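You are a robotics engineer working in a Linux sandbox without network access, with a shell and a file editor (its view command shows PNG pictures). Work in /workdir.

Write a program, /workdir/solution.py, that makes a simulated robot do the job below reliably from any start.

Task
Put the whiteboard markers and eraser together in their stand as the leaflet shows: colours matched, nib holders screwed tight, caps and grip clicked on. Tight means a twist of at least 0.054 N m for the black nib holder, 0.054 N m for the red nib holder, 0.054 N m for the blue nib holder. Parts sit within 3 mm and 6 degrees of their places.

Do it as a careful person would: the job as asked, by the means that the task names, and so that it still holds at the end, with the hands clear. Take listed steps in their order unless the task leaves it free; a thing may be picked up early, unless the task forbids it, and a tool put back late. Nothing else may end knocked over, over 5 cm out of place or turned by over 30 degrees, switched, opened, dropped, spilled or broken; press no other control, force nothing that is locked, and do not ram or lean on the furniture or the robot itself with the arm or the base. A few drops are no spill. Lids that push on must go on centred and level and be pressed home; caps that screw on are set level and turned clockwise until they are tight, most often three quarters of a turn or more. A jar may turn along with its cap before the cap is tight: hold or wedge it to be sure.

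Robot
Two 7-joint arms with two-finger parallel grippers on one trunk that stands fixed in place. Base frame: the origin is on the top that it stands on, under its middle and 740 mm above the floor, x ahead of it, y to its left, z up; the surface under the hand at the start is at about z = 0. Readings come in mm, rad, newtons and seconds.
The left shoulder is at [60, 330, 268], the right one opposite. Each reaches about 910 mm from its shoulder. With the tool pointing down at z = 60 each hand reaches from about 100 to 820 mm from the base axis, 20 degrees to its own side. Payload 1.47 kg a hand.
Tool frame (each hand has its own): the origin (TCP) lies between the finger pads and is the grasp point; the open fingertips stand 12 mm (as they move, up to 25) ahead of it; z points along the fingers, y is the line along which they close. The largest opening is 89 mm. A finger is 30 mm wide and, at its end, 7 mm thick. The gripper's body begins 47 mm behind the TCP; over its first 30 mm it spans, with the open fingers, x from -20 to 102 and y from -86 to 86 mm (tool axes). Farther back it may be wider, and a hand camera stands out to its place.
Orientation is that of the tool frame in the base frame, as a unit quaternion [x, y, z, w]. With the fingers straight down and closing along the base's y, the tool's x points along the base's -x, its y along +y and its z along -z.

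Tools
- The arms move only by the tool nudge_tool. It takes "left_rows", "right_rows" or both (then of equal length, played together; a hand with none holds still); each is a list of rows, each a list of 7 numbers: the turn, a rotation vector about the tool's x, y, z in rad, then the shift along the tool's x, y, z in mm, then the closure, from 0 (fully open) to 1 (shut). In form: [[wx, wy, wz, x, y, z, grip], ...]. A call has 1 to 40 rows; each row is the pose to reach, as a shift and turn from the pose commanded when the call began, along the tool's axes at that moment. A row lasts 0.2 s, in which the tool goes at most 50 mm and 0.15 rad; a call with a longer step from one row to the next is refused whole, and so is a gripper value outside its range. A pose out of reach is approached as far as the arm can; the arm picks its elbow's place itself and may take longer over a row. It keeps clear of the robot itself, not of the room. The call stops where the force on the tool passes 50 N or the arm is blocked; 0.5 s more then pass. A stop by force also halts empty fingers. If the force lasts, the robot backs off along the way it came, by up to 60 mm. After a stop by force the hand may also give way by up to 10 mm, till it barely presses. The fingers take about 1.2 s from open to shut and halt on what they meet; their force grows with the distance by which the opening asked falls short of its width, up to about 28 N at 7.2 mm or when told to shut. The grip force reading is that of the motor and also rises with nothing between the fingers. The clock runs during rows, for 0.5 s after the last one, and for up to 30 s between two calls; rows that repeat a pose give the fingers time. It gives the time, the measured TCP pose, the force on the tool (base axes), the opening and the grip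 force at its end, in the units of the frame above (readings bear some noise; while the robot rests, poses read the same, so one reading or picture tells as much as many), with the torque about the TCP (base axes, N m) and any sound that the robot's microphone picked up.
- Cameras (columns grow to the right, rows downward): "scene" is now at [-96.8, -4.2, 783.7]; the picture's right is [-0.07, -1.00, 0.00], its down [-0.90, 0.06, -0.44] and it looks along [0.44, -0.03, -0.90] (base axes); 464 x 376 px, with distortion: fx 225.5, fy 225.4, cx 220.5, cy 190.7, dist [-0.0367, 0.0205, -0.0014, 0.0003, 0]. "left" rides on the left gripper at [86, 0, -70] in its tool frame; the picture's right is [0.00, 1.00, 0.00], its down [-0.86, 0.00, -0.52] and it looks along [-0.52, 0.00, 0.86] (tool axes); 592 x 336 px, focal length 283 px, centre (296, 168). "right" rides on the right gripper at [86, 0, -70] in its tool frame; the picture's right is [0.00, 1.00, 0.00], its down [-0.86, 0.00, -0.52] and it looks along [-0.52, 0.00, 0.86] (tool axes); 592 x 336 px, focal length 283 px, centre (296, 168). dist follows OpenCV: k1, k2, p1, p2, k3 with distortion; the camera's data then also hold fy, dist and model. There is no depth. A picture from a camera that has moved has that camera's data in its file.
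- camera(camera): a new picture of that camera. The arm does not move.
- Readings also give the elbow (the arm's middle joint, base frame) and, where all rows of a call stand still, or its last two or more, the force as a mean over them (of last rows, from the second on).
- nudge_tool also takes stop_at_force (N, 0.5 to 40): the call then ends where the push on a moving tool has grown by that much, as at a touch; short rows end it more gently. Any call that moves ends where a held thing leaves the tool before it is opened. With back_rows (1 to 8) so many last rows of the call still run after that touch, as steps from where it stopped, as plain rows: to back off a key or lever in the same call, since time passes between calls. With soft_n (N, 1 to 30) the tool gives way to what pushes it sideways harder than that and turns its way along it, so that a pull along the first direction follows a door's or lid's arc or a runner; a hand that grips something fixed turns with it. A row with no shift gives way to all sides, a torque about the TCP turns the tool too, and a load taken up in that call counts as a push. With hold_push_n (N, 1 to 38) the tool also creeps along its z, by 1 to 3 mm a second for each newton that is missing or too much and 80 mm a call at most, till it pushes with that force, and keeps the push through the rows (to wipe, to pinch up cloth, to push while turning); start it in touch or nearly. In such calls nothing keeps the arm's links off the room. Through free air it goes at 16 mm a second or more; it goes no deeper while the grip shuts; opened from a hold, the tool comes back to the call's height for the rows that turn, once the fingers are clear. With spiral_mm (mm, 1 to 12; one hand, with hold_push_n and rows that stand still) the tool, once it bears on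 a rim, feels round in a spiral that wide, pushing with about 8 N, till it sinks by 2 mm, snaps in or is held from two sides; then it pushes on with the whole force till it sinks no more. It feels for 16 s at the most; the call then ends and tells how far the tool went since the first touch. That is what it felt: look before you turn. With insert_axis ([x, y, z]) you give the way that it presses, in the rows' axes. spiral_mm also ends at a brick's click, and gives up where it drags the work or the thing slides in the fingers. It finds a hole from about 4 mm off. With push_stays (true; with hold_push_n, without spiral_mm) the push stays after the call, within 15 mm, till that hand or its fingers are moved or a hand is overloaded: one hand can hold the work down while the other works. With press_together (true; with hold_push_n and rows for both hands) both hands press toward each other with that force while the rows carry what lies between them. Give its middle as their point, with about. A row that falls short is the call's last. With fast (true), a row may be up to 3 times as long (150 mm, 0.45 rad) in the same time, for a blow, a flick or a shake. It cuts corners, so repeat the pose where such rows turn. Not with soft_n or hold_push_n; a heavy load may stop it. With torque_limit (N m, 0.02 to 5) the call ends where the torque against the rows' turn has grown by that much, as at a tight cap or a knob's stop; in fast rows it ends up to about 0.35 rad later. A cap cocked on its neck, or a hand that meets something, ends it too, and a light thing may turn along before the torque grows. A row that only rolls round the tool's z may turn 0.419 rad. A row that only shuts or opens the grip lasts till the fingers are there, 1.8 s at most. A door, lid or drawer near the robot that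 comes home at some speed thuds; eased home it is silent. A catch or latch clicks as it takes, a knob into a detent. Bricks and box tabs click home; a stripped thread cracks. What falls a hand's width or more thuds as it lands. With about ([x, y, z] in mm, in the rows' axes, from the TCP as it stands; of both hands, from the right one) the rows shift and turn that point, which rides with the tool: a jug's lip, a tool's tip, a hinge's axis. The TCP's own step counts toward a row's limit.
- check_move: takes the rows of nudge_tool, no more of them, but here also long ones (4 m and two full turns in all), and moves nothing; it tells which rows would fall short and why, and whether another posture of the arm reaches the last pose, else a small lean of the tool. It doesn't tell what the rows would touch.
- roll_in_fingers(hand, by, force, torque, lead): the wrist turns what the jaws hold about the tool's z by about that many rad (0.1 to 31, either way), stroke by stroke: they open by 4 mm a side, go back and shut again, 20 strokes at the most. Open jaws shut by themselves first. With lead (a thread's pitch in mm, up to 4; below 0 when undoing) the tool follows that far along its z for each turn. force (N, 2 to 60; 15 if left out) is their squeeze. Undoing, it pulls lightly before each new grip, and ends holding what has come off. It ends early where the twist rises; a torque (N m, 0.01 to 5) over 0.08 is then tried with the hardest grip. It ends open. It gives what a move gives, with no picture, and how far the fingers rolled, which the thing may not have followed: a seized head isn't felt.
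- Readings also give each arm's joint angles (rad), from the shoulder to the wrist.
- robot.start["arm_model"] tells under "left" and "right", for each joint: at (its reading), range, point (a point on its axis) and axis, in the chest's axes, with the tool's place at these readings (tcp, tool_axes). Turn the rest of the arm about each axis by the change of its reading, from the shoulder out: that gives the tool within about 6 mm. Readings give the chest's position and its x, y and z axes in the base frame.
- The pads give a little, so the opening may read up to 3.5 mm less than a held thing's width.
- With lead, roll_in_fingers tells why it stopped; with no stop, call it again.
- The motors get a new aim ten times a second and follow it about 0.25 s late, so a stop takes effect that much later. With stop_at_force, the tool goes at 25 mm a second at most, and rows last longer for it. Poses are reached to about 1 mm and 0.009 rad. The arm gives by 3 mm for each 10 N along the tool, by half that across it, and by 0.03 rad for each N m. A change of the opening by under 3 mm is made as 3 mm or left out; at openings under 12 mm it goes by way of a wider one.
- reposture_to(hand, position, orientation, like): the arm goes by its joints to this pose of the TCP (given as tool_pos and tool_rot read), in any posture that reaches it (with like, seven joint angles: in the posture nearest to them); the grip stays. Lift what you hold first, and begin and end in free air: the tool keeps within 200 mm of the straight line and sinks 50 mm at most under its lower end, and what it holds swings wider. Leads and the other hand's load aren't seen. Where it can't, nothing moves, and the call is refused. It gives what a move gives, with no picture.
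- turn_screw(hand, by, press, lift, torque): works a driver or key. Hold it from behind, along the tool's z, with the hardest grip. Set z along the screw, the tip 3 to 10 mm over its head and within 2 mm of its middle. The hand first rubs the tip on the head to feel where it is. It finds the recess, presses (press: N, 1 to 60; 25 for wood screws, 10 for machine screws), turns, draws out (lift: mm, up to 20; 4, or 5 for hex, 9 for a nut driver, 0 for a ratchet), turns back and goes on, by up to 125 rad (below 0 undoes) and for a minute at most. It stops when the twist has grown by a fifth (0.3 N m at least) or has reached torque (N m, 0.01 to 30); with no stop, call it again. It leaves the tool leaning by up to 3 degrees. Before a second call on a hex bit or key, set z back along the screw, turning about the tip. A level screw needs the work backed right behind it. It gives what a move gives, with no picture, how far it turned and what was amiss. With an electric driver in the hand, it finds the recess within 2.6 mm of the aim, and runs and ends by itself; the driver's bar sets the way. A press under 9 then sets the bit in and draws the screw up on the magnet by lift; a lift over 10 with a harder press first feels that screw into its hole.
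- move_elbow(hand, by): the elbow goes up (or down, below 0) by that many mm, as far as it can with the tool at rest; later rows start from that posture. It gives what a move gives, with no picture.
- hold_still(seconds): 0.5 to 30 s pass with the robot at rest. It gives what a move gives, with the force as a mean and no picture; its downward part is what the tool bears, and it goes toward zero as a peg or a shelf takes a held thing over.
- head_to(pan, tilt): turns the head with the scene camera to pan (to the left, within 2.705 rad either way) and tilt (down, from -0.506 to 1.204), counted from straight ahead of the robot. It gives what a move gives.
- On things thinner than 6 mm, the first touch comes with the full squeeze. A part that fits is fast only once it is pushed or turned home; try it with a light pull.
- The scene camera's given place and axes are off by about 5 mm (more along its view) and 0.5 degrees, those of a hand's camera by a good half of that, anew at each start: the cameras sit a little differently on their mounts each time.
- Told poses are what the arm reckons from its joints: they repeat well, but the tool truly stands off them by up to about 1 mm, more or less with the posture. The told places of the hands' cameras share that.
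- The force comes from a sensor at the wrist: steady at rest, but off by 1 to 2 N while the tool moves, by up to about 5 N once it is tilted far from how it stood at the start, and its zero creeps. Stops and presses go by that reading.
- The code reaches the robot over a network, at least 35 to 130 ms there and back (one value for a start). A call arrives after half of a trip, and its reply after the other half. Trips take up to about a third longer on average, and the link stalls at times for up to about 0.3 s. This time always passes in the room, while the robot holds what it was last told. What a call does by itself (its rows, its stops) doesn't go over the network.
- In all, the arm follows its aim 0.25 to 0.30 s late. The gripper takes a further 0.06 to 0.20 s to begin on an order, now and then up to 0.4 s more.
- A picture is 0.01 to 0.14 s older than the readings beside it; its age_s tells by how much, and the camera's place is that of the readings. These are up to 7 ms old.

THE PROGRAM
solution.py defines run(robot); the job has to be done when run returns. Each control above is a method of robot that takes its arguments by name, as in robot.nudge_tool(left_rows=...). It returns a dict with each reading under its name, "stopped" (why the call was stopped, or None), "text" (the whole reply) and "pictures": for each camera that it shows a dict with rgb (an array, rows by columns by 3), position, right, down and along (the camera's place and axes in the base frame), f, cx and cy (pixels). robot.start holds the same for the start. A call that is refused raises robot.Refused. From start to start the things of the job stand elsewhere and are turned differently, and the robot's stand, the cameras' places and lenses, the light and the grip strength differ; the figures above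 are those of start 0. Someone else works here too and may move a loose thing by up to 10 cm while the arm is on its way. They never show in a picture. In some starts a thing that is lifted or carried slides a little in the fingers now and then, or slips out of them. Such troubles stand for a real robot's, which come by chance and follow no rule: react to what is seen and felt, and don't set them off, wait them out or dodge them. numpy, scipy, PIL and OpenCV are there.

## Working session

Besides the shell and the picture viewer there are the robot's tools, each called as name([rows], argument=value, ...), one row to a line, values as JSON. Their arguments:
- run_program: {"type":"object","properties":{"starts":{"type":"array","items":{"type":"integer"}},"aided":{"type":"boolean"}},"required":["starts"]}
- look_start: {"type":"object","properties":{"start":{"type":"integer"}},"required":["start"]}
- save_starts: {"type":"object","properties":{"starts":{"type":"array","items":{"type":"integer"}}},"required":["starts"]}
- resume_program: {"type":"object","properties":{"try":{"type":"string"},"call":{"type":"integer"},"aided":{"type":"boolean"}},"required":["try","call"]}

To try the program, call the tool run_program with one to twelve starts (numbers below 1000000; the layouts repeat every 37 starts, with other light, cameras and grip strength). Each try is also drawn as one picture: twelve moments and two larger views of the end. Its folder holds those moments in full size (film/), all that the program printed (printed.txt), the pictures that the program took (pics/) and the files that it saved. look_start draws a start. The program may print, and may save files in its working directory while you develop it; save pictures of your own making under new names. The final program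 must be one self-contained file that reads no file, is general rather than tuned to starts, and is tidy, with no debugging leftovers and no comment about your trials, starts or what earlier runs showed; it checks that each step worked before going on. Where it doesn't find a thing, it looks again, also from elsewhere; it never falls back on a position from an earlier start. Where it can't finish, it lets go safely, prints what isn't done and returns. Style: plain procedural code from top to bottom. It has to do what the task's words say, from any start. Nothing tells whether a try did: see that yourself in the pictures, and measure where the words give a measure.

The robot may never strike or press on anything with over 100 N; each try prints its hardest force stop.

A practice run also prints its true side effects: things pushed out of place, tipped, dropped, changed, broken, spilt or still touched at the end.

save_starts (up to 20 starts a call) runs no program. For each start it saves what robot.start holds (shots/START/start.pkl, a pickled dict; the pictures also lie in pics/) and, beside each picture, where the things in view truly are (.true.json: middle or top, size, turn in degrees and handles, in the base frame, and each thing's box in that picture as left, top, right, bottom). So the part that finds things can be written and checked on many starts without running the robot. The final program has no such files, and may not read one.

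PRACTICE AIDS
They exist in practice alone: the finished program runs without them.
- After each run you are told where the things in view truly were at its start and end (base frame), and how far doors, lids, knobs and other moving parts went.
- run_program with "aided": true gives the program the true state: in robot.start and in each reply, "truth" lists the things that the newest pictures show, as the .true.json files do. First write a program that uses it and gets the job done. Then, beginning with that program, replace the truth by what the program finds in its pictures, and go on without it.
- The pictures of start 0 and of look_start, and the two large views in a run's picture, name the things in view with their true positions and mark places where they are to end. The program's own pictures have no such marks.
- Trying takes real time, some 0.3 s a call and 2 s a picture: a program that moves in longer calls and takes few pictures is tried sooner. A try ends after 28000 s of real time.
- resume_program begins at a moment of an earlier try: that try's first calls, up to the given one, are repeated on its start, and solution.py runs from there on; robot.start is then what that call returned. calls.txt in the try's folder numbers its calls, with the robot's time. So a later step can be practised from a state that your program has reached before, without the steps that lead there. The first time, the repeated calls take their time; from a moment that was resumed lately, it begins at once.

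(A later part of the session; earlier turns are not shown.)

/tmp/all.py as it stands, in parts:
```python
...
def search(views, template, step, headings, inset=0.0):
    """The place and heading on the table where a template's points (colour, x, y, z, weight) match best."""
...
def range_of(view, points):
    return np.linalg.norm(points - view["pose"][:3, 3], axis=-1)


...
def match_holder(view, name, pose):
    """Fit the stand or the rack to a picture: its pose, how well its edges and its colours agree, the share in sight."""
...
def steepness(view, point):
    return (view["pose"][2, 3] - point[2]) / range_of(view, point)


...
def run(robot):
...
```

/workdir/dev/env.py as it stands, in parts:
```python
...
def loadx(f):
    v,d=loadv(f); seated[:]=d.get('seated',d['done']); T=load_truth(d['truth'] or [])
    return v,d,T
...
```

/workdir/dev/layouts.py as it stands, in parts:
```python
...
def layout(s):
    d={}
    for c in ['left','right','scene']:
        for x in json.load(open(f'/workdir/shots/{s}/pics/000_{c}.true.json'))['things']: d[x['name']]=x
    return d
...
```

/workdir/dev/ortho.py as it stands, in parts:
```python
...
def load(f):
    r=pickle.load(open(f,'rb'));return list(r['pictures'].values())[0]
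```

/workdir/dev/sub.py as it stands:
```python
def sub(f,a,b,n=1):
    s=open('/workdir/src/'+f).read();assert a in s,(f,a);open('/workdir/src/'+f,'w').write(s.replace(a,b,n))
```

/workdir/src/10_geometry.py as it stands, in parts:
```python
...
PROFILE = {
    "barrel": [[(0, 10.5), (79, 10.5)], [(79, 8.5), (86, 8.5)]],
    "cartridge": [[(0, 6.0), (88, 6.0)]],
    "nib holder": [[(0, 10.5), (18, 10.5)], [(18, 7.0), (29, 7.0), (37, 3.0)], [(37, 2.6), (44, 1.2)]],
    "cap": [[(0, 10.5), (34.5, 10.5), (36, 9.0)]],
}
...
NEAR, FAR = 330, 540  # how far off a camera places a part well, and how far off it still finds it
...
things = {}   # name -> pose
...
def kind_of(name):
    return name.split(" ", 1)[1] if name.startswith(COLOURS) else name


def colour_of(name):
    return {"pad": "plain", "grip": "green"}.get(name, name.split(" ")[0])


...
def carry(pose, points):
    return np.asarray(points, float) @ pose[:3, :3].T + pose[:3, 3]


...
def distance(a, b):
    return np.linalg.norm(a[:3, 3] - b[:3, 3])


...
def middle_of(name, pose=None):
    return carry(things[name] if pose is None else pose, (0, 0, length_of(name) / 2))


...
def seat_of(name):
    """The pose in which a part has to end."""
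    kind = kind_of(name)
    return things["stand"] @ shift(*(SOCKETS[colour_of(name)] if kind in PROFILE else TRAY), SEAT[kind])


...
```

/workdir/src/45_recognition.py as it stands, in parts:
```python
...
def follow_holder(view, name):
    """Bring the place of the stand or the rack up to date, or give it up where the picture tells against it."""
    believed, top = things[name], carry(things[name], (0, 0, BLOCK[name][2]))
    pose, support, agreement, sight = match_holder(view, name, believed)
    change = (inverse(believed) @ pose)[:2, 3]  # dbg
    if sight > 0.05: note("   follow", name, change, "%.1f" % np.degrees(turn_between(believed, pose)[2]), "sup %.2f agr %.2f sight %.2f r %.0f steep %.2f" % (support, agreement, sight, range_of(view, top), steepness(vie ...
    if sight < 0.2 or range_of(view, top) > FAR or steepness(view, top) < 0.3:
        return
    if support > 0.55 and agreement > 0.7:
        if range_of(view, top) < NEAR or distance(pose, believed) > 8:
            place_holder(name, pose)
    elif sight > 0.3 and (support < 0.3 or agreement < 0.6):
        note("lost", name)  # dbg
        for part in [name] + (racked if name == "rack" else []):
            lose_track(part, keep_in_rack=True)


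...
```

```bash
cd /workdir; cat src/40_vision.py
```

```text
# ----------------------------------------------------------------------------------------- vision
# A shape is a list of (colour, pieces); a piece is a set of points whose convex hull is solid.

def ramp(values, zero, one):
    return np.clip((values - zero) / (one - zero), 0, 1)


def balance_on_wood(camera, smooth):
    """Colour gains by the table's wood, which is the warmest tint that fills a good share of a picture."""
    pixels, levels = smooth[::2, ::2].reshape(-1, 3), np.arange(-0.1, 1.4, 0.04)
    red, green, blue = pixels.T
    warmth = np.where((green > 35) & (red < 2.1 * green), np.log(red / blue), -9)
    shares = (abs(warmth - levels[:, None]) < 0.12).mean(1)
    wooden = abs(warmth - 0.05 - levels[np.argmax(shares * np.exp(4 * levels) * (shares > 0.06))]) < 0.24
    gains = WOOD / np.median(pixels[wooden] if wooden.any() else pixels, 0)
    change = gains / balance.setdefault(camera, gains)
    if wooden.mean() > 0.08 and change[0] < 1.35 * change[2]:
        balance[camera] = gains
    return balance[camera].astype(np.float32)


def colour_maps(camera, rgb):
    """The balanced picture, and how much each pixel is of each colour."""
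    smooth = cv2.GaussianBlur(rgb.astype(np.float32), (0, 0), 0.7) + 1
    gains = balance_on_wood(camera, smooth)
    level = smooth.mean(2) * gains[1]
    red, green, blue = np.log(smooth * gains + 0.06).transpose(2, 0, 1)
    warmth = red - blue
    maps = {"red": ramp(red - green, 0.45, 0.65), "blue": ramp(warmth, -0.1, -0.3) * ramp(blue - green, 0, 0.1),
            "green": ramp(np.minimum(green - red, green - blue), 0.08, 0.22)}
    dull = (1 - maps["red"]) * (1 - maps["blue"]) * (1 - maps["green"])
    plain = dull * ramp(warmth, 0.43, 0.29)
    wood = dull * ramp(warmth, 0.33, 0.47) * ramp(level, 0.3, 0.45)
    shaded = dull * (ramp(level, 0.55, 0.42) + ramp(level, 0.3, 0.2)) / 2
    maps.update(plain=plain, black=np.maximum(plain * ramp(level, 1.0, 0.75), shaded),
                light=plain * ramp(level, 0.95, 1.25), dark=ramp(level, 0.7, 0.45), wood=wood, any=1 - wood)
    return cv2.GaussianBlur(rgb * gains, (0, 0), 0.5), maps


def project(view, points):
    local = carry(view["to_camera"], points)
    return local[..., :2] / np.maximum(local[..., 2:], 1) * view["focal"] + view["centre"]


def on_level(view, pixels, height):
    """Where the rays through pixels meet a level."""
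    rays = (np.asarray(pixels, float) - view["centre"]) / view["focal"]
    rays = np.concatenate([rays, np.ones(rays.shape[:-1] + (1,))], -1) @ view["pose"][:3, :3].T
    eye = view["pose"][:3, 3]
    return eye + rays * ((height - eye[2]) / np.minimum(rays[..., 2], -0.02))[..., None]


def sample(image, pixels):
    pixels = np.clip(pixels, -50, 5000).astype(np.float32)
    return cv2.remap(image, pixels[..., 0], pixels[..., 1], cv2.INTER_LINEAR)


def covered(view, pieces, grow=0):
    """The pixels that convex pieces cover."""
    mask = np.zeros(view["rgb"].shape[:2], np.uint8)
    for piece in pieces:
        piece = piece[carry(view["to_camera"], piece)[:, 2] > 8]
        if len(piece) > 2:
            corners = np.clip(project(view, piece), -4000, 4000) * 8
            cv2.fillConvexPoly(mask, cv2.convexHull(corners.round().astype(np.int32)), 1, shift=3)
    if grow:
        mask = cv2.dilate(mask, cv2.getStructuringElement(cv2.MORPH_ELLIPSE, (2 * grow + 1,) * 2))
    return mask.astype(np.float32)


def box(x, y, z):
    return np.array(list(itertools.product(x, y, z)), float)


def rings(profile, x=0.0, y=0.0):
    angles = np.linspace(0, 2 * np.pi, 24, endpoint=False)
    return np.array([(x + r * np.cos(a), y + r * np.sin(a), z) for z, r in profile for a in angles])


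BALL = rings([(-1, 0), (-0.7, 0.74), (0, 1.03), (0.7, 0.74), (1, 0)])[::2]


def finger_pads(width):
    tips, half = fingertips(width) - 0.5, width / 2 + 0.7
    rim = [(end * x, tips - back) for end in (1, -1) for x, back in ((15.4, 42), (15.4, 3.2), (14.5, 1), (12.3, 0))]
    return [np.array([(x, side * y, z) for x, z in rim for y in (half, half + 6.2)]) for side in (1, -1)]


def feet_pieces():
    pieces = [carry(frame(row[:3], row[3:12].reshape(3, 3)),
                    (box(*zip(-row[12:15], row[12:15]))[:, None] + BALL * row[15]).reshape(-1, 3))
              for row in np.vstack([MAST[2:4], FEET[1::2]])]
    return pieces + [rings([(0, 49), (47, 49)], -2)] + [rings([(0, 65), (11, 65)], x, y) for x, y, _ in SHOULDER.values()]


def robot_pieces(camera):
    pieces = [spot + BALL * 28 for spot in np.linspace(*POLE, 25)]
    for hand in HANDS:
        width = width_of(hand)
        balls = hand_balls(width)
        if hand == camera:
            balls = balls[balls[:, 4] > 0][len(PALM_BALLS):]
            pieces += [carry(tool_of(hand), pad) for pad in finger_pads(width)]
            shank = np.vstack([box((-16, 16), (width / 2, width / 2 + thick), [fingertips(width) - back])
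                               for thick, back in ((7, 9), (13, 70))])
            pieces += [carry(tool_of(hand), shank * (1, side, 1)) for side in (1, -1)]
        centres, radii, _ = arm_balls(hand, joints_of(hand)[None], balls)
        pieces += [centre + BALL * (radius + (2 if hand == camera else 6)) for centre, radius in zip(centres[0], radii)]
    return pieces


def prepare(camera, picture):
    rgb, focal = picture["rgb"], np.array([picture["f"], picture.get("fy", picture["f"])])
    centre = np.array([picture["cx"], picture["cy"]]) - 0.5
    within = np.ones(rgb.shape[:2], np.float32)
    if "dist" in picture:
        lens = np.array([[focal[0], 0, centre[0]], [0, focal[1], centre[1]], [0, 0, 1]])
        rgb, within = (cv2.undistort(image, lens, np.array(picture["dist"], float)) for image in (rgb, within))
    axes = Rotation.from_matrix(np.column_stack([picture[key] for key in ("right", "down", "along")])).as_matrix()
    pose = frame(picture["position"], axes) @ mounting.get(camera, np.eye(4))
    view = {"camera": camera, "pose": pose, "to_camera": inverse(pose), "focal": focal, "centre": centre}
    view["rgb"], view["maps"] = colour_maps(camera, rgb)
    vivid = sum(view["maps"][colour] for colour in ("red", "blue", "green")) > 0.6
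    view["vivid"] = cv2.dilate(vivid.astype(np.float32), np.ones((9, 9), np.uint8))
    hidden = np.maximum(covered(view, robot_pieces(camera), 2), covered(view, feet_pieces(), 2) * (1 - view["vivid"]))
    view["seen"] = (within > 0.99) * (1 - hidden)
    return view


def take_picture(robot, camera):
    reply = robot.camera(camera=camera)
    picture = reply["pictures"][camera]
    TRUTH[0] = reply.get("truth")  # dbg
    keep_picture(camera, picture)  # dbg
    if opening.get(camera) == FULLY_OPEN and calibration[camera] < WELL_CALIBRATED:
        calibrate(prepare(camera, picture))
    return prepare(camera, picture)


def shape_of(name):
    """How a thing looks, its largest patch of colour first."""
    kind, colour = kind_of(name), colour_of(name)
    if kind == "leaflet":
        return [("plain", [np.array([(x, y, z) for x, z in ((0, 2), LEAFLET_TOP) for y in (-210, 210)], float)])]
    if kind == "stand":
        (length, width, top), (a, b) = BLOCK[kind], np.array(LABEL_SIZE) / 2
        labels = [(hue, [box((x - a, x + a), (LABEL_ROW - b, LABEL_ROW + b), [top])]) for hue, (x, _) in SOCKETS.items()]
        return [("light", [box((-length / 2, length / 2), (-width / 2, width / 2), [top])])] + labels
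    if kind == "rack":
        return [(hue, [piece + (x, y, RACK_FLOOR) for piece in pieces]) for part, (x, y) in slots.items()
                for hue, pieces in [racked_shape_of(part)]]
    if kind == "barrel":
        return [(colour, [rings([(0, 10.5), (BAND[0], 10.5)])]), ("any", body_of(name, np.eye(4)))]
    if kind == "cartridge":
        return [(colour, [rings([(0, 6), (WHITE_END[0][0], 6)])]), ("light", [rings(WHITE_END)])]
    if kind == "grip":
        length, width, top = BLOCK[kind]
        return [(colour, [np.vstack([box((cut - length / 2, length / 2 - cut), (cut - width / 2, width / 2 - cut), heights)
                                     for cut, heights in ((0.3, (2, top - 2)), (2, (0.5, top)))])])]
    return [(colour, body_of(name, np.eye(4)))]


def racked_shape_of(name):
    """What shows well of a part in the rack, or of its empty slot."""
    if name not in racked:
        return "dark", [rings([(BLOCK["rack"][2] - RACK_FLOOR, thickness_of(name) / 2 + 0.6)])]
    if kind_of(name) == "cartridge":
        return shape_of(name)[1]
    return "any", [np.maximum(piece, (-99, -99, BAND[0])) for piece in body_of(name, np.eye(4))]


def body_of(name, pose=None):
    """Convex pieces, in the base frame, of all that a thing hides."""
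    kind, pose = kind_of(name), things[name] if pose is None else pose
    if kind in BLOCK:
        length, width, height = BLOCK[kind]
        pieces = [box((-length / 2, length / 2), (-width / 2, width / 2), (0, height))]
    elif kind == "leaflet":
        pieces = [np.vstack([shape_of(name)[0][1][0], box([LEAFLET_FOOT], (-210, 210), [0])])]
    else:
        pieces = [rings(piece) for piece in PROFILE[kind]]
    return [carry(pose, piece) for piece in pieces]


def outline(view, pieces, pose, spacing=2.0):
    """Points along the silhouette of a union of pieces, and their outward directions in the picture."""
    hulls = []
    for piece in pieces:
        pixels = np.clip(project(view, carry(pose, piece)), -3000, 3000)
        order = cv2.convexHull(pixels.astype(np.float32), returnPoints=False)[:, 0]
        edges = np.roll(pixels[order], -1, 0) - pixels[order]
        lengths = np.linalg.norm(edges, axis=1) + 1e-9
        hulls.append((piece[order], pixels[order], lengths, edges[:, ::-1] * (1, -1) / lengths[:, None]))
    points, normals = [], []
    for i, (corners, _, lengths, outward) in enumerate(hulls):
        ends = np.cumsum(lengths)
        count = int(np.clip(ends[-1] / spacing, 12, 240))
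        along = (np.arange(count) + 0.5) * ends[-1] / count
        edge = np.searchsorted(ends, along)
        share = (1 - (ends[edge] - along) / lengths[edge])[:, None]
        spots = corners[edge] * (1 - share) + np.roll(corners, -1, 0)[edge] * share
        pixels, keep = project(view, carry(pose, spots)) + outward[edge], np.ones(count, bool)
        for _, rim, _, faces in hulls[:i] + hulls[i + 1:]:
            keep &= (pixels @ faces.T - (rim * faces).sum(1)).max(1) > 0
        points.append(spots[keep])
        normals.append(outward[edge][keep])
    return np.vstack(points), np.vstack(normals)


def edges_of(view, seen, shape, pose, span):
    """For outline points that are in sight: where they are, their normals, and how far off their edge lies."""
    steps = np.arange(-span - 3, span + 3.1, 0.5)
    middle, found = np.arange(6, len(steps) - 6), [np.zeros((1, 7))]
    for colour, pieces in shape:
        points, normals = outline(view, pieces, pose)
        if not len(points):
            continue
        points = carry(pose, points)
        lines = project(view, points)[:, None] + normals[:, None] * steps[:, None]
        sight, member, rgb = sample(seen, lines), sample(view["maps"][colour], lines), sample(view["rgb"], lines)
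        change = np.linalg.norm(rgb[:, 2:] - rgb[:, :-2], axis=2)
        leaving = sum(member[:, middle - k] - member[:, middle + k] for k in (3, 4, 5)) / 3
        merit = ramp(leaving, 0.25, 0.7) * change[:, middle - 1] * (sight[:, middle - 3] * sight[:, middle + 3] > 0.9)
        best = np.argmax(merit / (1 + (steps[middle] / (span + 1)) ** 2), 1)
        around = middle[best][:, None] + np.arange(-2, 3)
        weights = np.take_along_axis(change, around - 1, 1) ** 3 + 1e-12
        offsets = np.where(merit.max(1) > 0.015, (steps[around] * weights).sum(1) / weights.sum(1), np.nan)
        in_sight = (sight[:, len(steps) // 2] > 0.9) & (carry(view["to_camera"], points)[:, 2] > 20)
        found.append(np.c_[points, normals, offsets, in_sight])
    found = np.vstack(found)
    return found[found[:, 6] > 0, :6], found[:, 6].mean()


def fit(view, shape, pose, pivot, leeway, seen=None, spans=(8, 5, 3, 2, 2)):
    """Move a pose about a pivot, by about the leeway (3 shifts, 3 turns), till the shape lies on the picture.

    Gives the pose, the share of the outline in sight that found its edge, and the share that is in sight.
    """
    seen, leeway = view["seen"] if seen is None else seen, np.array(leeway, float) + 1e-6
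    change, moved, support, sight = np.zeros(6), pose, 0.0, 0.0
    for span in spans:
        edges, sight = edges_of(view, seen, shape, moved, span)
        hits = edges[np.isfinite(edges[:, 5])]
        if len(hits) < 6:
            return moved, 0.0, sight
        points, normals, offsets = hits[:, :3], hits[:, 3:5], hits[:, 5]
        motions = list(pivot[:3, :3].T) + [np.cross(axis, points - pivot[:3, 3]) for axis in pivot[:3, :3].T]
        pixels = project(view, points)
        slopes = np.column_stack([((project(view, points + 1e-3 * motion) - pixels) * normals).sum(1) * 1e3
                                  for motion in motions])
        step = np.zeros(6)
        for scale in (0.8, 0.4, 0.25):
            weights = 0.3 / (1 + ((offsets - slopes @ step) / max(scale * span, 0.6)) ** 2) ** 2
            step = np.linalg.solve((slopes.T * weights) @ slopes + np.diag(leeway ** -2),
                                   (slopes.T * weights) @ offsets - change / leeway ** 2)
        change += step
        moved = pivot @ frame(change[:3], Rotation.from_rotvec(change[3:]).as_matrix()) @ inverse(pivot) @ pose
        support = (abs(offsets - slopes @ step) < 1.3).sum() / len(edges)
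    return moved, support, sight


def fit_on_table(view, shape, pose, middle, seen=None, spans=(8, 5, 3, 2, 2)):
    return fit(view, shape, pose, frame(middle), (10, 10, 0, 0, 0, 0.3), seen, spans)


def joint_marks(view, name, pose, reach):
    """For the spots round a pose's origin: above 0 where the outline of a block's joint lies round them, 0 if unseen."""
    x, y = np.meshgrid(np.arange(-reach - 45, reach + 46), np.arange(-reach - 18, reach + 19), indexing="ij")
    pixels = project(view, carry(pose, np.stack([x, y, 0 * x], -1)))
    shade = cv2.GaussianBlur(np.log(sample(view["rgb"].sum(2), pixels) + 0.05), (0, 0), 0.8)
    edges = np.minimum(np.hypot(*np.gradient(shade)), 0.05)
    off_rim = np.maximum(abs(x) - JOINT[0], abs(y) - JOINT[1])[reach:-reach, reach:-reach]
    rim = np.exp(-(off_rim / 2.2) ** 2).astype(np.float32)
    halves = [cv2.matchTemplate(edges[:, half], rim[:, half], cv2.TM_CCOEFF_NORMED) for half in (slice(-18), slice(18, None))]
    in_sight = cv2.blur(sample(view["seen"] * view["maps"][colour_of(name)], pixels), rim.shape[::-1])[45:-45, 18:-18]
    return (np.minimum(*halves) - 0.2) * (in_sight > 0.88)


def calibrate(view):
    """Correct a hand camera's place by where it sees its own open fingers."""
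    hand = view["camera"]
    tool, shape = tool_of(hand), [("black", finger_pads(width_of(hand)))]
    tips = covered(view, [carry(tool, np.maximum(pad, (-99, -99, 1))) for pad in shape[0][1]], 14)
    tips *= 1 - covered(view, [carry(tool, box((14, 16), (side * 49, side * 60), (-30, -5))) for side in (1, -1)], 10)
    seeming, support, _ = fit(view, shape, tool, view["pose"], (3, 3, 3, 0.004, 0.004, 0.005), tips, (12, 8, 4, 2, 2))
    note("calibrate", hand, "%.2f" % support, (inverse(tool) @ seeming)[:3, 3])  # dbg
    if support > calibration[hand]:
        change = view["to_camera"] @ tool @ inverse(seeming) @ view["pose"]
        mounting[hand], calibration[hand] = mounting.get(hand, np.eye(4)) @ change, support


def over_table(points, inset=0.0):
    pose, half = room["table"]
    return (abs(carry(inverse(pose), points)[..., :2]) < half - inset).all(-1)


def search(views, template, step, headings, inset=0.0):
    """The place and heading on the table where a template's points (colour, x, y, z, weight) match best."""
    pad = int(max(np.hypot(x, y) for _, x, y, _, _ in template) / step) + 2
    pose, half = room["table"]
    corners = carry(pose, box((-half[0], half[0]), (-half[1], half[1]), [0]))
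    xs, ys = (np.arange(corners[:, i].min() - pad * step, corners[:, i].max() + pad * step, step) for i in (0, 1))
    grid = np.stack(np.meshgrid(xs, ys, [0.0], indexing="ij"), -1)[:, :, 0]
    evidence = {}
    for height in {z for _, _, _, z, _ in template}:
        pixels = [project(view, grid + height * UP) for view in views]
        sights = [sample(view["seen"], spots) / np.linalg.norm(grid - view["pose"][:3, 3], axis=2) ** 2 * 1e6
                  for view, spots in zip(views, pixels)]
        for colour in {hue for hue, _, _, z, _ in template if z == height}:
            total = sum((2 * sample(view["maps"][colour], spots) - 1) * sight for view, spots, sight in zip(views, pixels, sights))
            evidence[colour, height] = (total / (sum(sights) + 0.05)).astype(np.float32)
    inner = grid[pad:-pad, pad:-pad]
    allowed, best = over_table(inner, inset), (-np.inf, None)
    for heading in headings:
        score = np.zeros(inner.shape[:2], np.float32)
        for colour, x, y, z, weight in template:
            i, j = np.round(rotation_z(heading)[:2, :2] @ (x, y) / step).astype(int) + pad
            score += weight * evidence[colour, z][i:i + score.shape[0], j:j + score.shape[1]]
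        score[~allowed] = -np.inf
        if score.max() > best[0]:
            best = score.max(), frame(inner.reshape(-1, 3)[score.argmax()]) @ spin(heading)
    return best[0] / sum(abs(point[4]) for point in template), best[1]


def find_table(views):
    xs = np.arange(-1300, 1301, 8.0)
    grid = np.stack(np.meshgrid(xs + 300, xs, [0.0], indexing="ij"), -1)[:, :, 0]
    wood, hidden = np.zeros(grid.shape[:2], bool), np.hypot(grid[..., 0], grid[..., 1]) < 1000
    for view in views:
        pixels = project(view, grid)
        sight = sample(view["seen"], pixels) > 0.5
        wood |= sight & (sample(view["maps"]["wood"] * (1 - view["maps"]["dark"]), pixels) > 0.7)
        hidden &= ~sight
    wood = cv2.morphologyEx(wood.astype(np.uint8), cv2.MORPH_OPEN, np.ones((5, 5), np.uint8))
    if not wood.any():
        return
    _, labels = cv2.connectedComponents(cv2.dilate(wood | hidden, np.ones((5, 5), np.uint8)))
    top = (wood > 0) & (labels == np.bincount(labels[wood > 0]).argmax())
    centre, size, angle = cv2.minAreaRect(grid[top][:, :2].astype(np.float32))
    room["table"] = shift(*centre) @ spin(np.radians(angle)), np.array(size) / 2


def find_leaflet(views):
    """Find the leaflet; the wall is behind it, and furniture may stand at the table's ends."""
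    slope, edge = LEAFLET_TOP[0] / LEAFLET_TOP[1], LEAFLET_WIDTH / 2
    across = np.linspace(20 - edge, edge - 20, 9)
    template = [("light", z * slope, y, z, 1) for z in (14, 90, 170, 250) for y in across]
    template += [("wood", -16, y, 0, 1.5) for y in across]
    template += [("wood", z * slope, y, z, 2.5) for z in (14, 50, 90) for y in (-edge - 16, edge + 16)]
    score, pose = search(views, template, 10, np.radians(np.arange(0, 360, 4)), 120)
    note("leaflet", "%.2f" % score)  # dbg
    if score < 0.3:
        return
    for view in views:
        better, support, sight = fit_on_table(view, shape_of("leaflet"), pose, pose[:3, 3], spans=(5, 3, 2))
        if support * sight > 0.25 and distance(better, pose) < 30:
            pose = better
    things["leaflet"] = pose
    table, half = room["table"]
    sides = [(table @ spin(k * np.pi / 2), half[k % 2]) for k in range(4)]
    back = int(np.argmax([side[:3, 0] @ pose[:3, 0] for side, _ in sides]))
    room["walls"] = [solid(sides[back][0] @ shift(sides[back][1] + 1020), (1000, 3000, 3000))]
    room["walls"] += [solid(side @ shift(out + 1150), (1000, 3000, 300)) for side, out in sides[1 - back % 2::2]]
```

```bash
cd /workdir; cat > /tmp/a.py <<'EOF'
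import re,glob,numpy as np
rows=[]
for f in sorted(glob.glob('runs/04[56]_start*/log.txt')):
    cur=''
    for l in open(f):
        if '=====' in l: cur=l.split('=====')[1].strip()
        m=re.search(r'follow stand \[\s*(\S+)\s+(\S+?)\s*\] (\S+) sup (\S+) agr (\S+) sight (\S+) r (\S+) steep (\S+)',l)
        if m: rows.append((f.split('/')[1],cur,*map(float,m.groups())))
A=np.array([r[2:] for r in rows])
print(len(A))
for lo,hi in((0.05,0.08),(0.08,0.12),(0.12,0.2),(0.2,0.3),(0.3,1.1)):
    s=(A[:,5]>=lo)&(A[:,5]<hi)&(A[:,6]<230)&(A[:,7]>.6)
    d=np.hypot(A[s,0],A[s,1])
    if s.any(): print(lo,hi,s.sum(),'change',np.percentile(d,[50,90,99,100]).round(1),'sup',np.percentile(A[s,3],[0,5,50]).round(2),'agr',np.percentile(A[s,4],[0,5,50]).round(2), {k:sum(1 for r,x in zip(rows,s) if x and r[1].endswith(k)) for k in('barrel','cartridge','holder','cap','pad','grip')})
for r in rows:
    if r[7]<0.2 and r[8]<230 and np.hypot(r[2],r[3])>2.5: print(r)
EOF
python3 /tmp/a.py
```

```text
1141
0.05 0.08 3 change [1.  1.8 1.9 2. ] sup [0.76 0.78 1.  ] agr [1. 1. 1.] {'barrel': 0, 'cartridge': 0, 'holder': 1, 'cap': 1, 'pad': 1, 'grip': 0}
0.08 0.12 11 change [1.5 2.8 3.3 3.4] sup [0.76 0.84 1.  ] agr [0.94 0.97 1.  ] {'barrel': 1, 'cartridge': 0, 'holder': 7, 'cap': 2, 'pad': 0, 'grip': 1}
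0.12 0.2 16 change [2.5 3.4 4.7 4.9] sup [0.92 0.93 1.  ] agr [0.84 0.87 1.  ] {'barrel': 1, 'cartridge': 0, 'holder': 8, 'cap': 2, 'pad': 3, 'grip': 2}
0.2 0.3 29 change [1.1 2.8 3.8 3.9] sup [0.79 0.84 0.99] agr [0.83 0.87 1.  ] {'barrel': 0, 'cartridge': 0, 'holder': 14, 'cap': 1, 'pad': 1, 'grip': 13}
0.3 1.1 156 change [0.7 2.9 5.6 7.2] sup [0.81 0.91 0.99] agr [0.86 0.93 0.99] {'barrel': 80, 'cartridge': 2, 'holder': 40, 'cap': 1, 'pad': 5, 'grip': 28}
('045_start101', 'red nib holder', -0.76, 2.71, 1.3, 1.0, 1.0, 0.1, 212.0, 0.97)
('045_start300', 'red cap', 5.63, -0.78, 0.1, 0.96, 0.77, 0.06, 214.0, 0.39)
('045_start300', 'red cap', 2.18, 3.51, -0.6, 0.43, 0.89, 0.05, 199.0, 0.35)
('045_start302', 'blue nib holder', 1.09, 2.37, 0.1, 1.0, 1.0, 0.13, 203.0, 0.88)
('045_start303', 'red nib holder', 0.89, 3.24, 0.1, 0.98, 1.0, 0.1, 213.0, 0.97)
('045_start303', 'blue nib holder', 5.23, 15.78, -5.4, 0.17, 0.72, 0.07, 145.0, 0.47)
('045_start304', 'pad', 1.78, -2.35, 0.0, 1.0, 0.84, 0.14, 118.0, 1.0)
('045_start304', 'grip', 1.29, -2.22, -0.1, 1.0, 0.94, 0.11, 127.0, 1.0)
('046_start336', 'red nib holder', 1.36, -2.44, -0.5, 0.93, 0.97, 0.15, 220.0, 0.93)
('046_start336', 'black cap', 3.24, -0.15, 0.3, 0.92, 1.0, 0.13, 155.0, 0.81)
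('046_start349', 'blue nib holder', 0.86, -3.31, -0.1, 1.0, 1.0, 0.12, 208.0, 0.94)
('046_start349', 'blue cap', -2.11, -2.25, 0.0, 0.86, 1.0, 0.12, 183.0, 0.4)
('046_start350', 'red nib holder', 1.95, -4.54, 0.2, 0.98, 1.0, 0.14, 210.0, 0.98)
('046_start350', 'red cap', -4.39, -0.92, -0.1, 1.0, 1.0, 0.1, 162.0, 0.37)
('046_start350', 'pad', 2.93, -1.86, 0.2, 1.0, 1.0, 0.13, 119.0, 1.0)
('046_start350', 'pad', 3.08, -1.18, 0.3, 1.0, 0.98, 0.19, 156.0, 1.0)
```

```bash
cd /workdir; cat > dev/t_stand.py <<'EOF'
exec(open('/workdir/dev/env.py').read())
import re
from multiprocessing import Pool
def one(run):
    out=[];cur='';pic=None;L=layout(int(run.split('start')[1]))
    for l in open(run+'/log.txt'):
        if '=====' in l: cur=l.split('=====')[1].strip()
        m=re.search(r'picture (\d+) ',l)
        if m: pic=int(m.group(1))
        m=re.search(r'follow stand .* sup (\S+) agr (\S+) sight (\S+) r (\S+) steep (\S+)',l)
        if m and cur and float(m.group(4))<470:
            v,d,T=loadx(run+'/v%03d.pkl'%pic)
            if 'stand' not in things: continue
            ref=colour_of(cur)+' barrel' if kind_of(cur) in PROFILE else 'pad'
            if ref in T and ref in seated: true=middle_of(ref,T[ref])[:2]
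            else: continue
            before=seat_of(cur)[:2,3]-true
            pose,sup,agr,sight=match_holder(v,'stand',things['stand']); things['stand']=pose
            after=seat_of(cur)[:2,3]-true
            s=seat_of(cur)[:3,3]; top=carry(pose,(0,0,36))
            out.append((np.hypot(*before),np.hypot(*after),sup,agr,sight,range_of(v,top),steepness(v,top),range_of(v,s),v['camera'] in held))
    return out
A=np.array(sum(Pool(4).map(one,sorted(glob.glob('/workdir/runs/04[56]_start*'))),[]),float); np.save('/tmp/stand.npy',A)
EOF
nproc; time python3 dev/t_stand.py >/dev/null; cat > /tmp/b.py <<'EOF'
import numpy as np
A=np.load('/tmp/stand.npy'); ok=(A[:,2]>.55)&(A[:,3]>.7)
for r0,r1 in((0,230),(230,300),(300,470)):
  for s0,s1 in((.3,.6),(.6,.8),(.8,1.1)):
    for lo,hi in((0.05,0.1),(0.1,0.2),(0.2,0.4),(0.4,1.1)):
        s=ok&(A[:,4]>=lo)&(A[:,4]<hi)&(A[:,5]>=r0)&(A[:,5]<r1)&(A[:,6]>=s0)&(A[:,6]<s1)
        if s.sum()>2: print('r',r0,'steep',s0,'sight',lo,'n',s.sum(),'before',np.percentile(A[s,0],[50,90,100]).round(1),'after',np.percentile(A[s,1],[50,90,100]).round(1))
EOF
python3 /tmp/b.py
```

```text
2multiprocessing.pool.RemoteTraceback: 
"""
Traceback (most recent call last):
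  File "/workdir/dev/t_stand.py", line 5, in one
    out=[];cur='';pic=None;L=layout(int(run.split('start')[1]))
                             ~~~~~~^^^^^^^^^^^^^^^^^^^^^^^^^^^^
  File "/workdir/dev/layouts.py", line 5, in layout
    for x in json.load(open(f'/workdir/shots/{s}/pics/000_{c}.true.json'))['things']: d[x['name']]=x
                       ~~~~^^^^^^^^^^^^^^^^^^^^^^^^^^^^^^^^^^^^^^^^^^^^^^
FileNotFoundError: [Errno 2] No such file or directory: '/workdir/shots/300/pics/000_left.true.json'
"""

The above exception was the direct cause of the following exception:

Traceback (most recent call last):
  File "/workdir/dev/t_stand.py", line 23, in <module>
    A=np.array(sum(Pool(4).map(one,sorted(glob.glob('/workdir/runs/04[56]_start*'))),[]),float); np.save('/tmp/stand.npy',A)
                   ~~~~~~~~~~~^^^^^^^^^^^^^^^^^^^^^^^^^^^^^^^^^^^^^^^^^^^^^^^^^^^^^^
FileNotFoundError: [Errno 2] No such file or directory: '/workdir/shots/300/pics/000_left.true.json'

real	0m13.842s
user	0m13.553s
sys	0m0.440s
Traceback (most recent call last):
  File "/tmp/b.py", line 2, in <module>
    A=np.load('/tmp/stand.npy'); ok=(A[:,2]>.55)&(A[:,3]>.7)
FileNotFoundError: [Errno 2] No such file or directory: '/tmp/stand.npy'
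```

```bash
cd /workdir; sed -i "s/;L=layout(int(run.split('start')\[1\]))//; s/Pool(4)/Pool(2)/" dev/t_stand.py; time python3 dev/t_stand.py >/dev/null; python3 /tmp/b.py
```

```text
r 0 steep 0.3 sight 0.05 n 3 before [0.9 1.5 1.7] after [4.2 5.1 5.4]
r 0 steep 0.3 sight 0.1 n 3 before [2.1 5.1 5.9] after [2.8 4.5 5. ]
r 0 steep 0.3 sight 0.2 n 19 before [1.4 1.8 2. ] after [1.3 3.9 4.8]
r 0 steep 0.3 sight 0.4 n 4 before [0.8 1.1 1.1] after [1.1 2.9 3.7]
r 0 steep 0.6 sight 0.1 n 4 before [1.3 1.8 1.9] after [1.8 2.5 2.6]
r 0 steep 0.6 sight 0.2 n 35 before [1.  2.5 4.9] after [1.  1.7 3.3]
r 0 steep 0.6 sight 0.4 n 14 before [ 1.8  4.5 11.2] after [1.5 2.7 3. ]
r 0 steep 0.8 sight 0.05 n 5 before [1.1 3.9 4.9] after [1.3 2.9 3.6]
r 0 steep 0.8 sight 0.1 n 16 before [1.8 3.3 3.7] after [1.7 2.4 4.3]
r 0 steep 0.8 sight 0.2 n 25 before [1.3 3.4 4.3] after [1.8 3.2 4. ]
r 0 steep 0.8 sight 0.4 n 67 before [1.2 2.8 4.7] after [1.3 2.7 3.2]
r 230 steep 0.3 sight 0.1 n 8 before [1.5 2.5 2.6] after [1.7 3.  3.5]
r 230 steep 0.3 sight 0.2 n 8 before [1.5 1.9 2. ] after [2.4 2.8 3. ]
r 230 steep 0.3 sight 0.4 n 13 before [1.1 2.7 2.8] after [1.4 2.4 2.8]
r 230 steep 0.6 sight 0.2 n 7 before [0.6 1.7 1.9] after [1.6 3.3 4. ]
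r 230 steep 0.6 sight 0.4 n 102 before [1.1 2.5 6. ] after [1.2 2.2 5.9]
r 230 steep 0.8 sight 0.05 n 3 before [1.9 3.  3.3] after [2.8 5.1 5.7]
r 230 steep 0.8 sight 0.1 n 7 before [1.5 3.2 3.5] after [1.4 2.  2.6]
r 230 steep 0.8 sight 0.2 n 67 before [ 1.4  2.8 11.8] after [1.4 2.8 3.7]
r 230 steep 0.8 sight 0.4 n 216 before [1.5 2.7 5.6] after [1.4 2.7 4.2]
r 300 steep 0.3 sight 0.05 n 9 before [1.5 2.2 2.9] after [2.  2.9 3.3]
r 300 steep 0.3 sight 0.1 n 12 before [1.9 2.3 3.2] after [2.9 6.4 9.8]
r 300 steep 0.3 sight 0.2 n 14 before [1.5 2.4 2.6] after [2.4 4.5 4.9]
r 300 steep 0.3 sight 0.4 n 20 before [1.2 2.1 2.5] after [1.2 2.7 4.5]
r 300 steep 0.6 sight 0.2 n 5 before [1.1 2.6 3.2] after [2.  4.1 4.4]
r 300 steep 0.6 sight 0.4 n 52 before [1.  2.8 3.2] after [1.6 3.  3.4]
r 300 steep 0.8 sight 0.4 n 38 before [1.5 2.6 3.4] after [1.7 2.6 3. ]
real	1m9.752s
user	2m12.385s
sys	0m1.137s
```

```bash
cd /workdir; python3 - <<'EOF'
exec(open('/workdir/dev/sub.py').read())
sub('45_recognition.py','''    if sight < 0.2 or range_of(view, top) > FAR or steepness(view, top) < 0.3:
        return
    if support > 0.55 and agreement > 0.7:
        if range_of(view, top) < NEAR or distance(pose, believed) > 8:
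''','''    away, steep = range_of(view, top), steepness(view, top)
    if sight < (0.1 if away < 260 and steep > 0.8 and support > 0.85 else 0.2) or away > FAR or steep < 0.3:
        return
    if support > 0.55 and agreement > 0.7:
        if (away < NEAR and steep > 0.55) or distance(pose, believed) > 6:
''')
EOF
grep -n "^NEAR\|^FAR\|NEAR, FAR\|FAR, NEAR" src/10_geometry.py; dev/build.sh; python3 - <<'EOF'
import glob,collections
c=collections.Counter()
for r in ('039','045','046'):
    for d in glob.glob(f'/workdir/runs/{r}_start*'): c[int(d.split('start')[1])%37]+=1
print(sorted(c)); print([l for l in range(37) if l not in c])
EOF
```

```text
78:NEAR, FAR = 330, 540  # how far off a camera places a part well, and how far off it still finds it
2293 solution.py
[0, 1, 2, 3, 4, 5, 6, 7, 8, 9, 11, 13, 16, 17, 22, 26, 27, 28, 29, 30, 31, 32, 34, 36]
[10, 12, 14, 15, 18, 19, 20, 21, 23, 24, 25, 33, 35]
```

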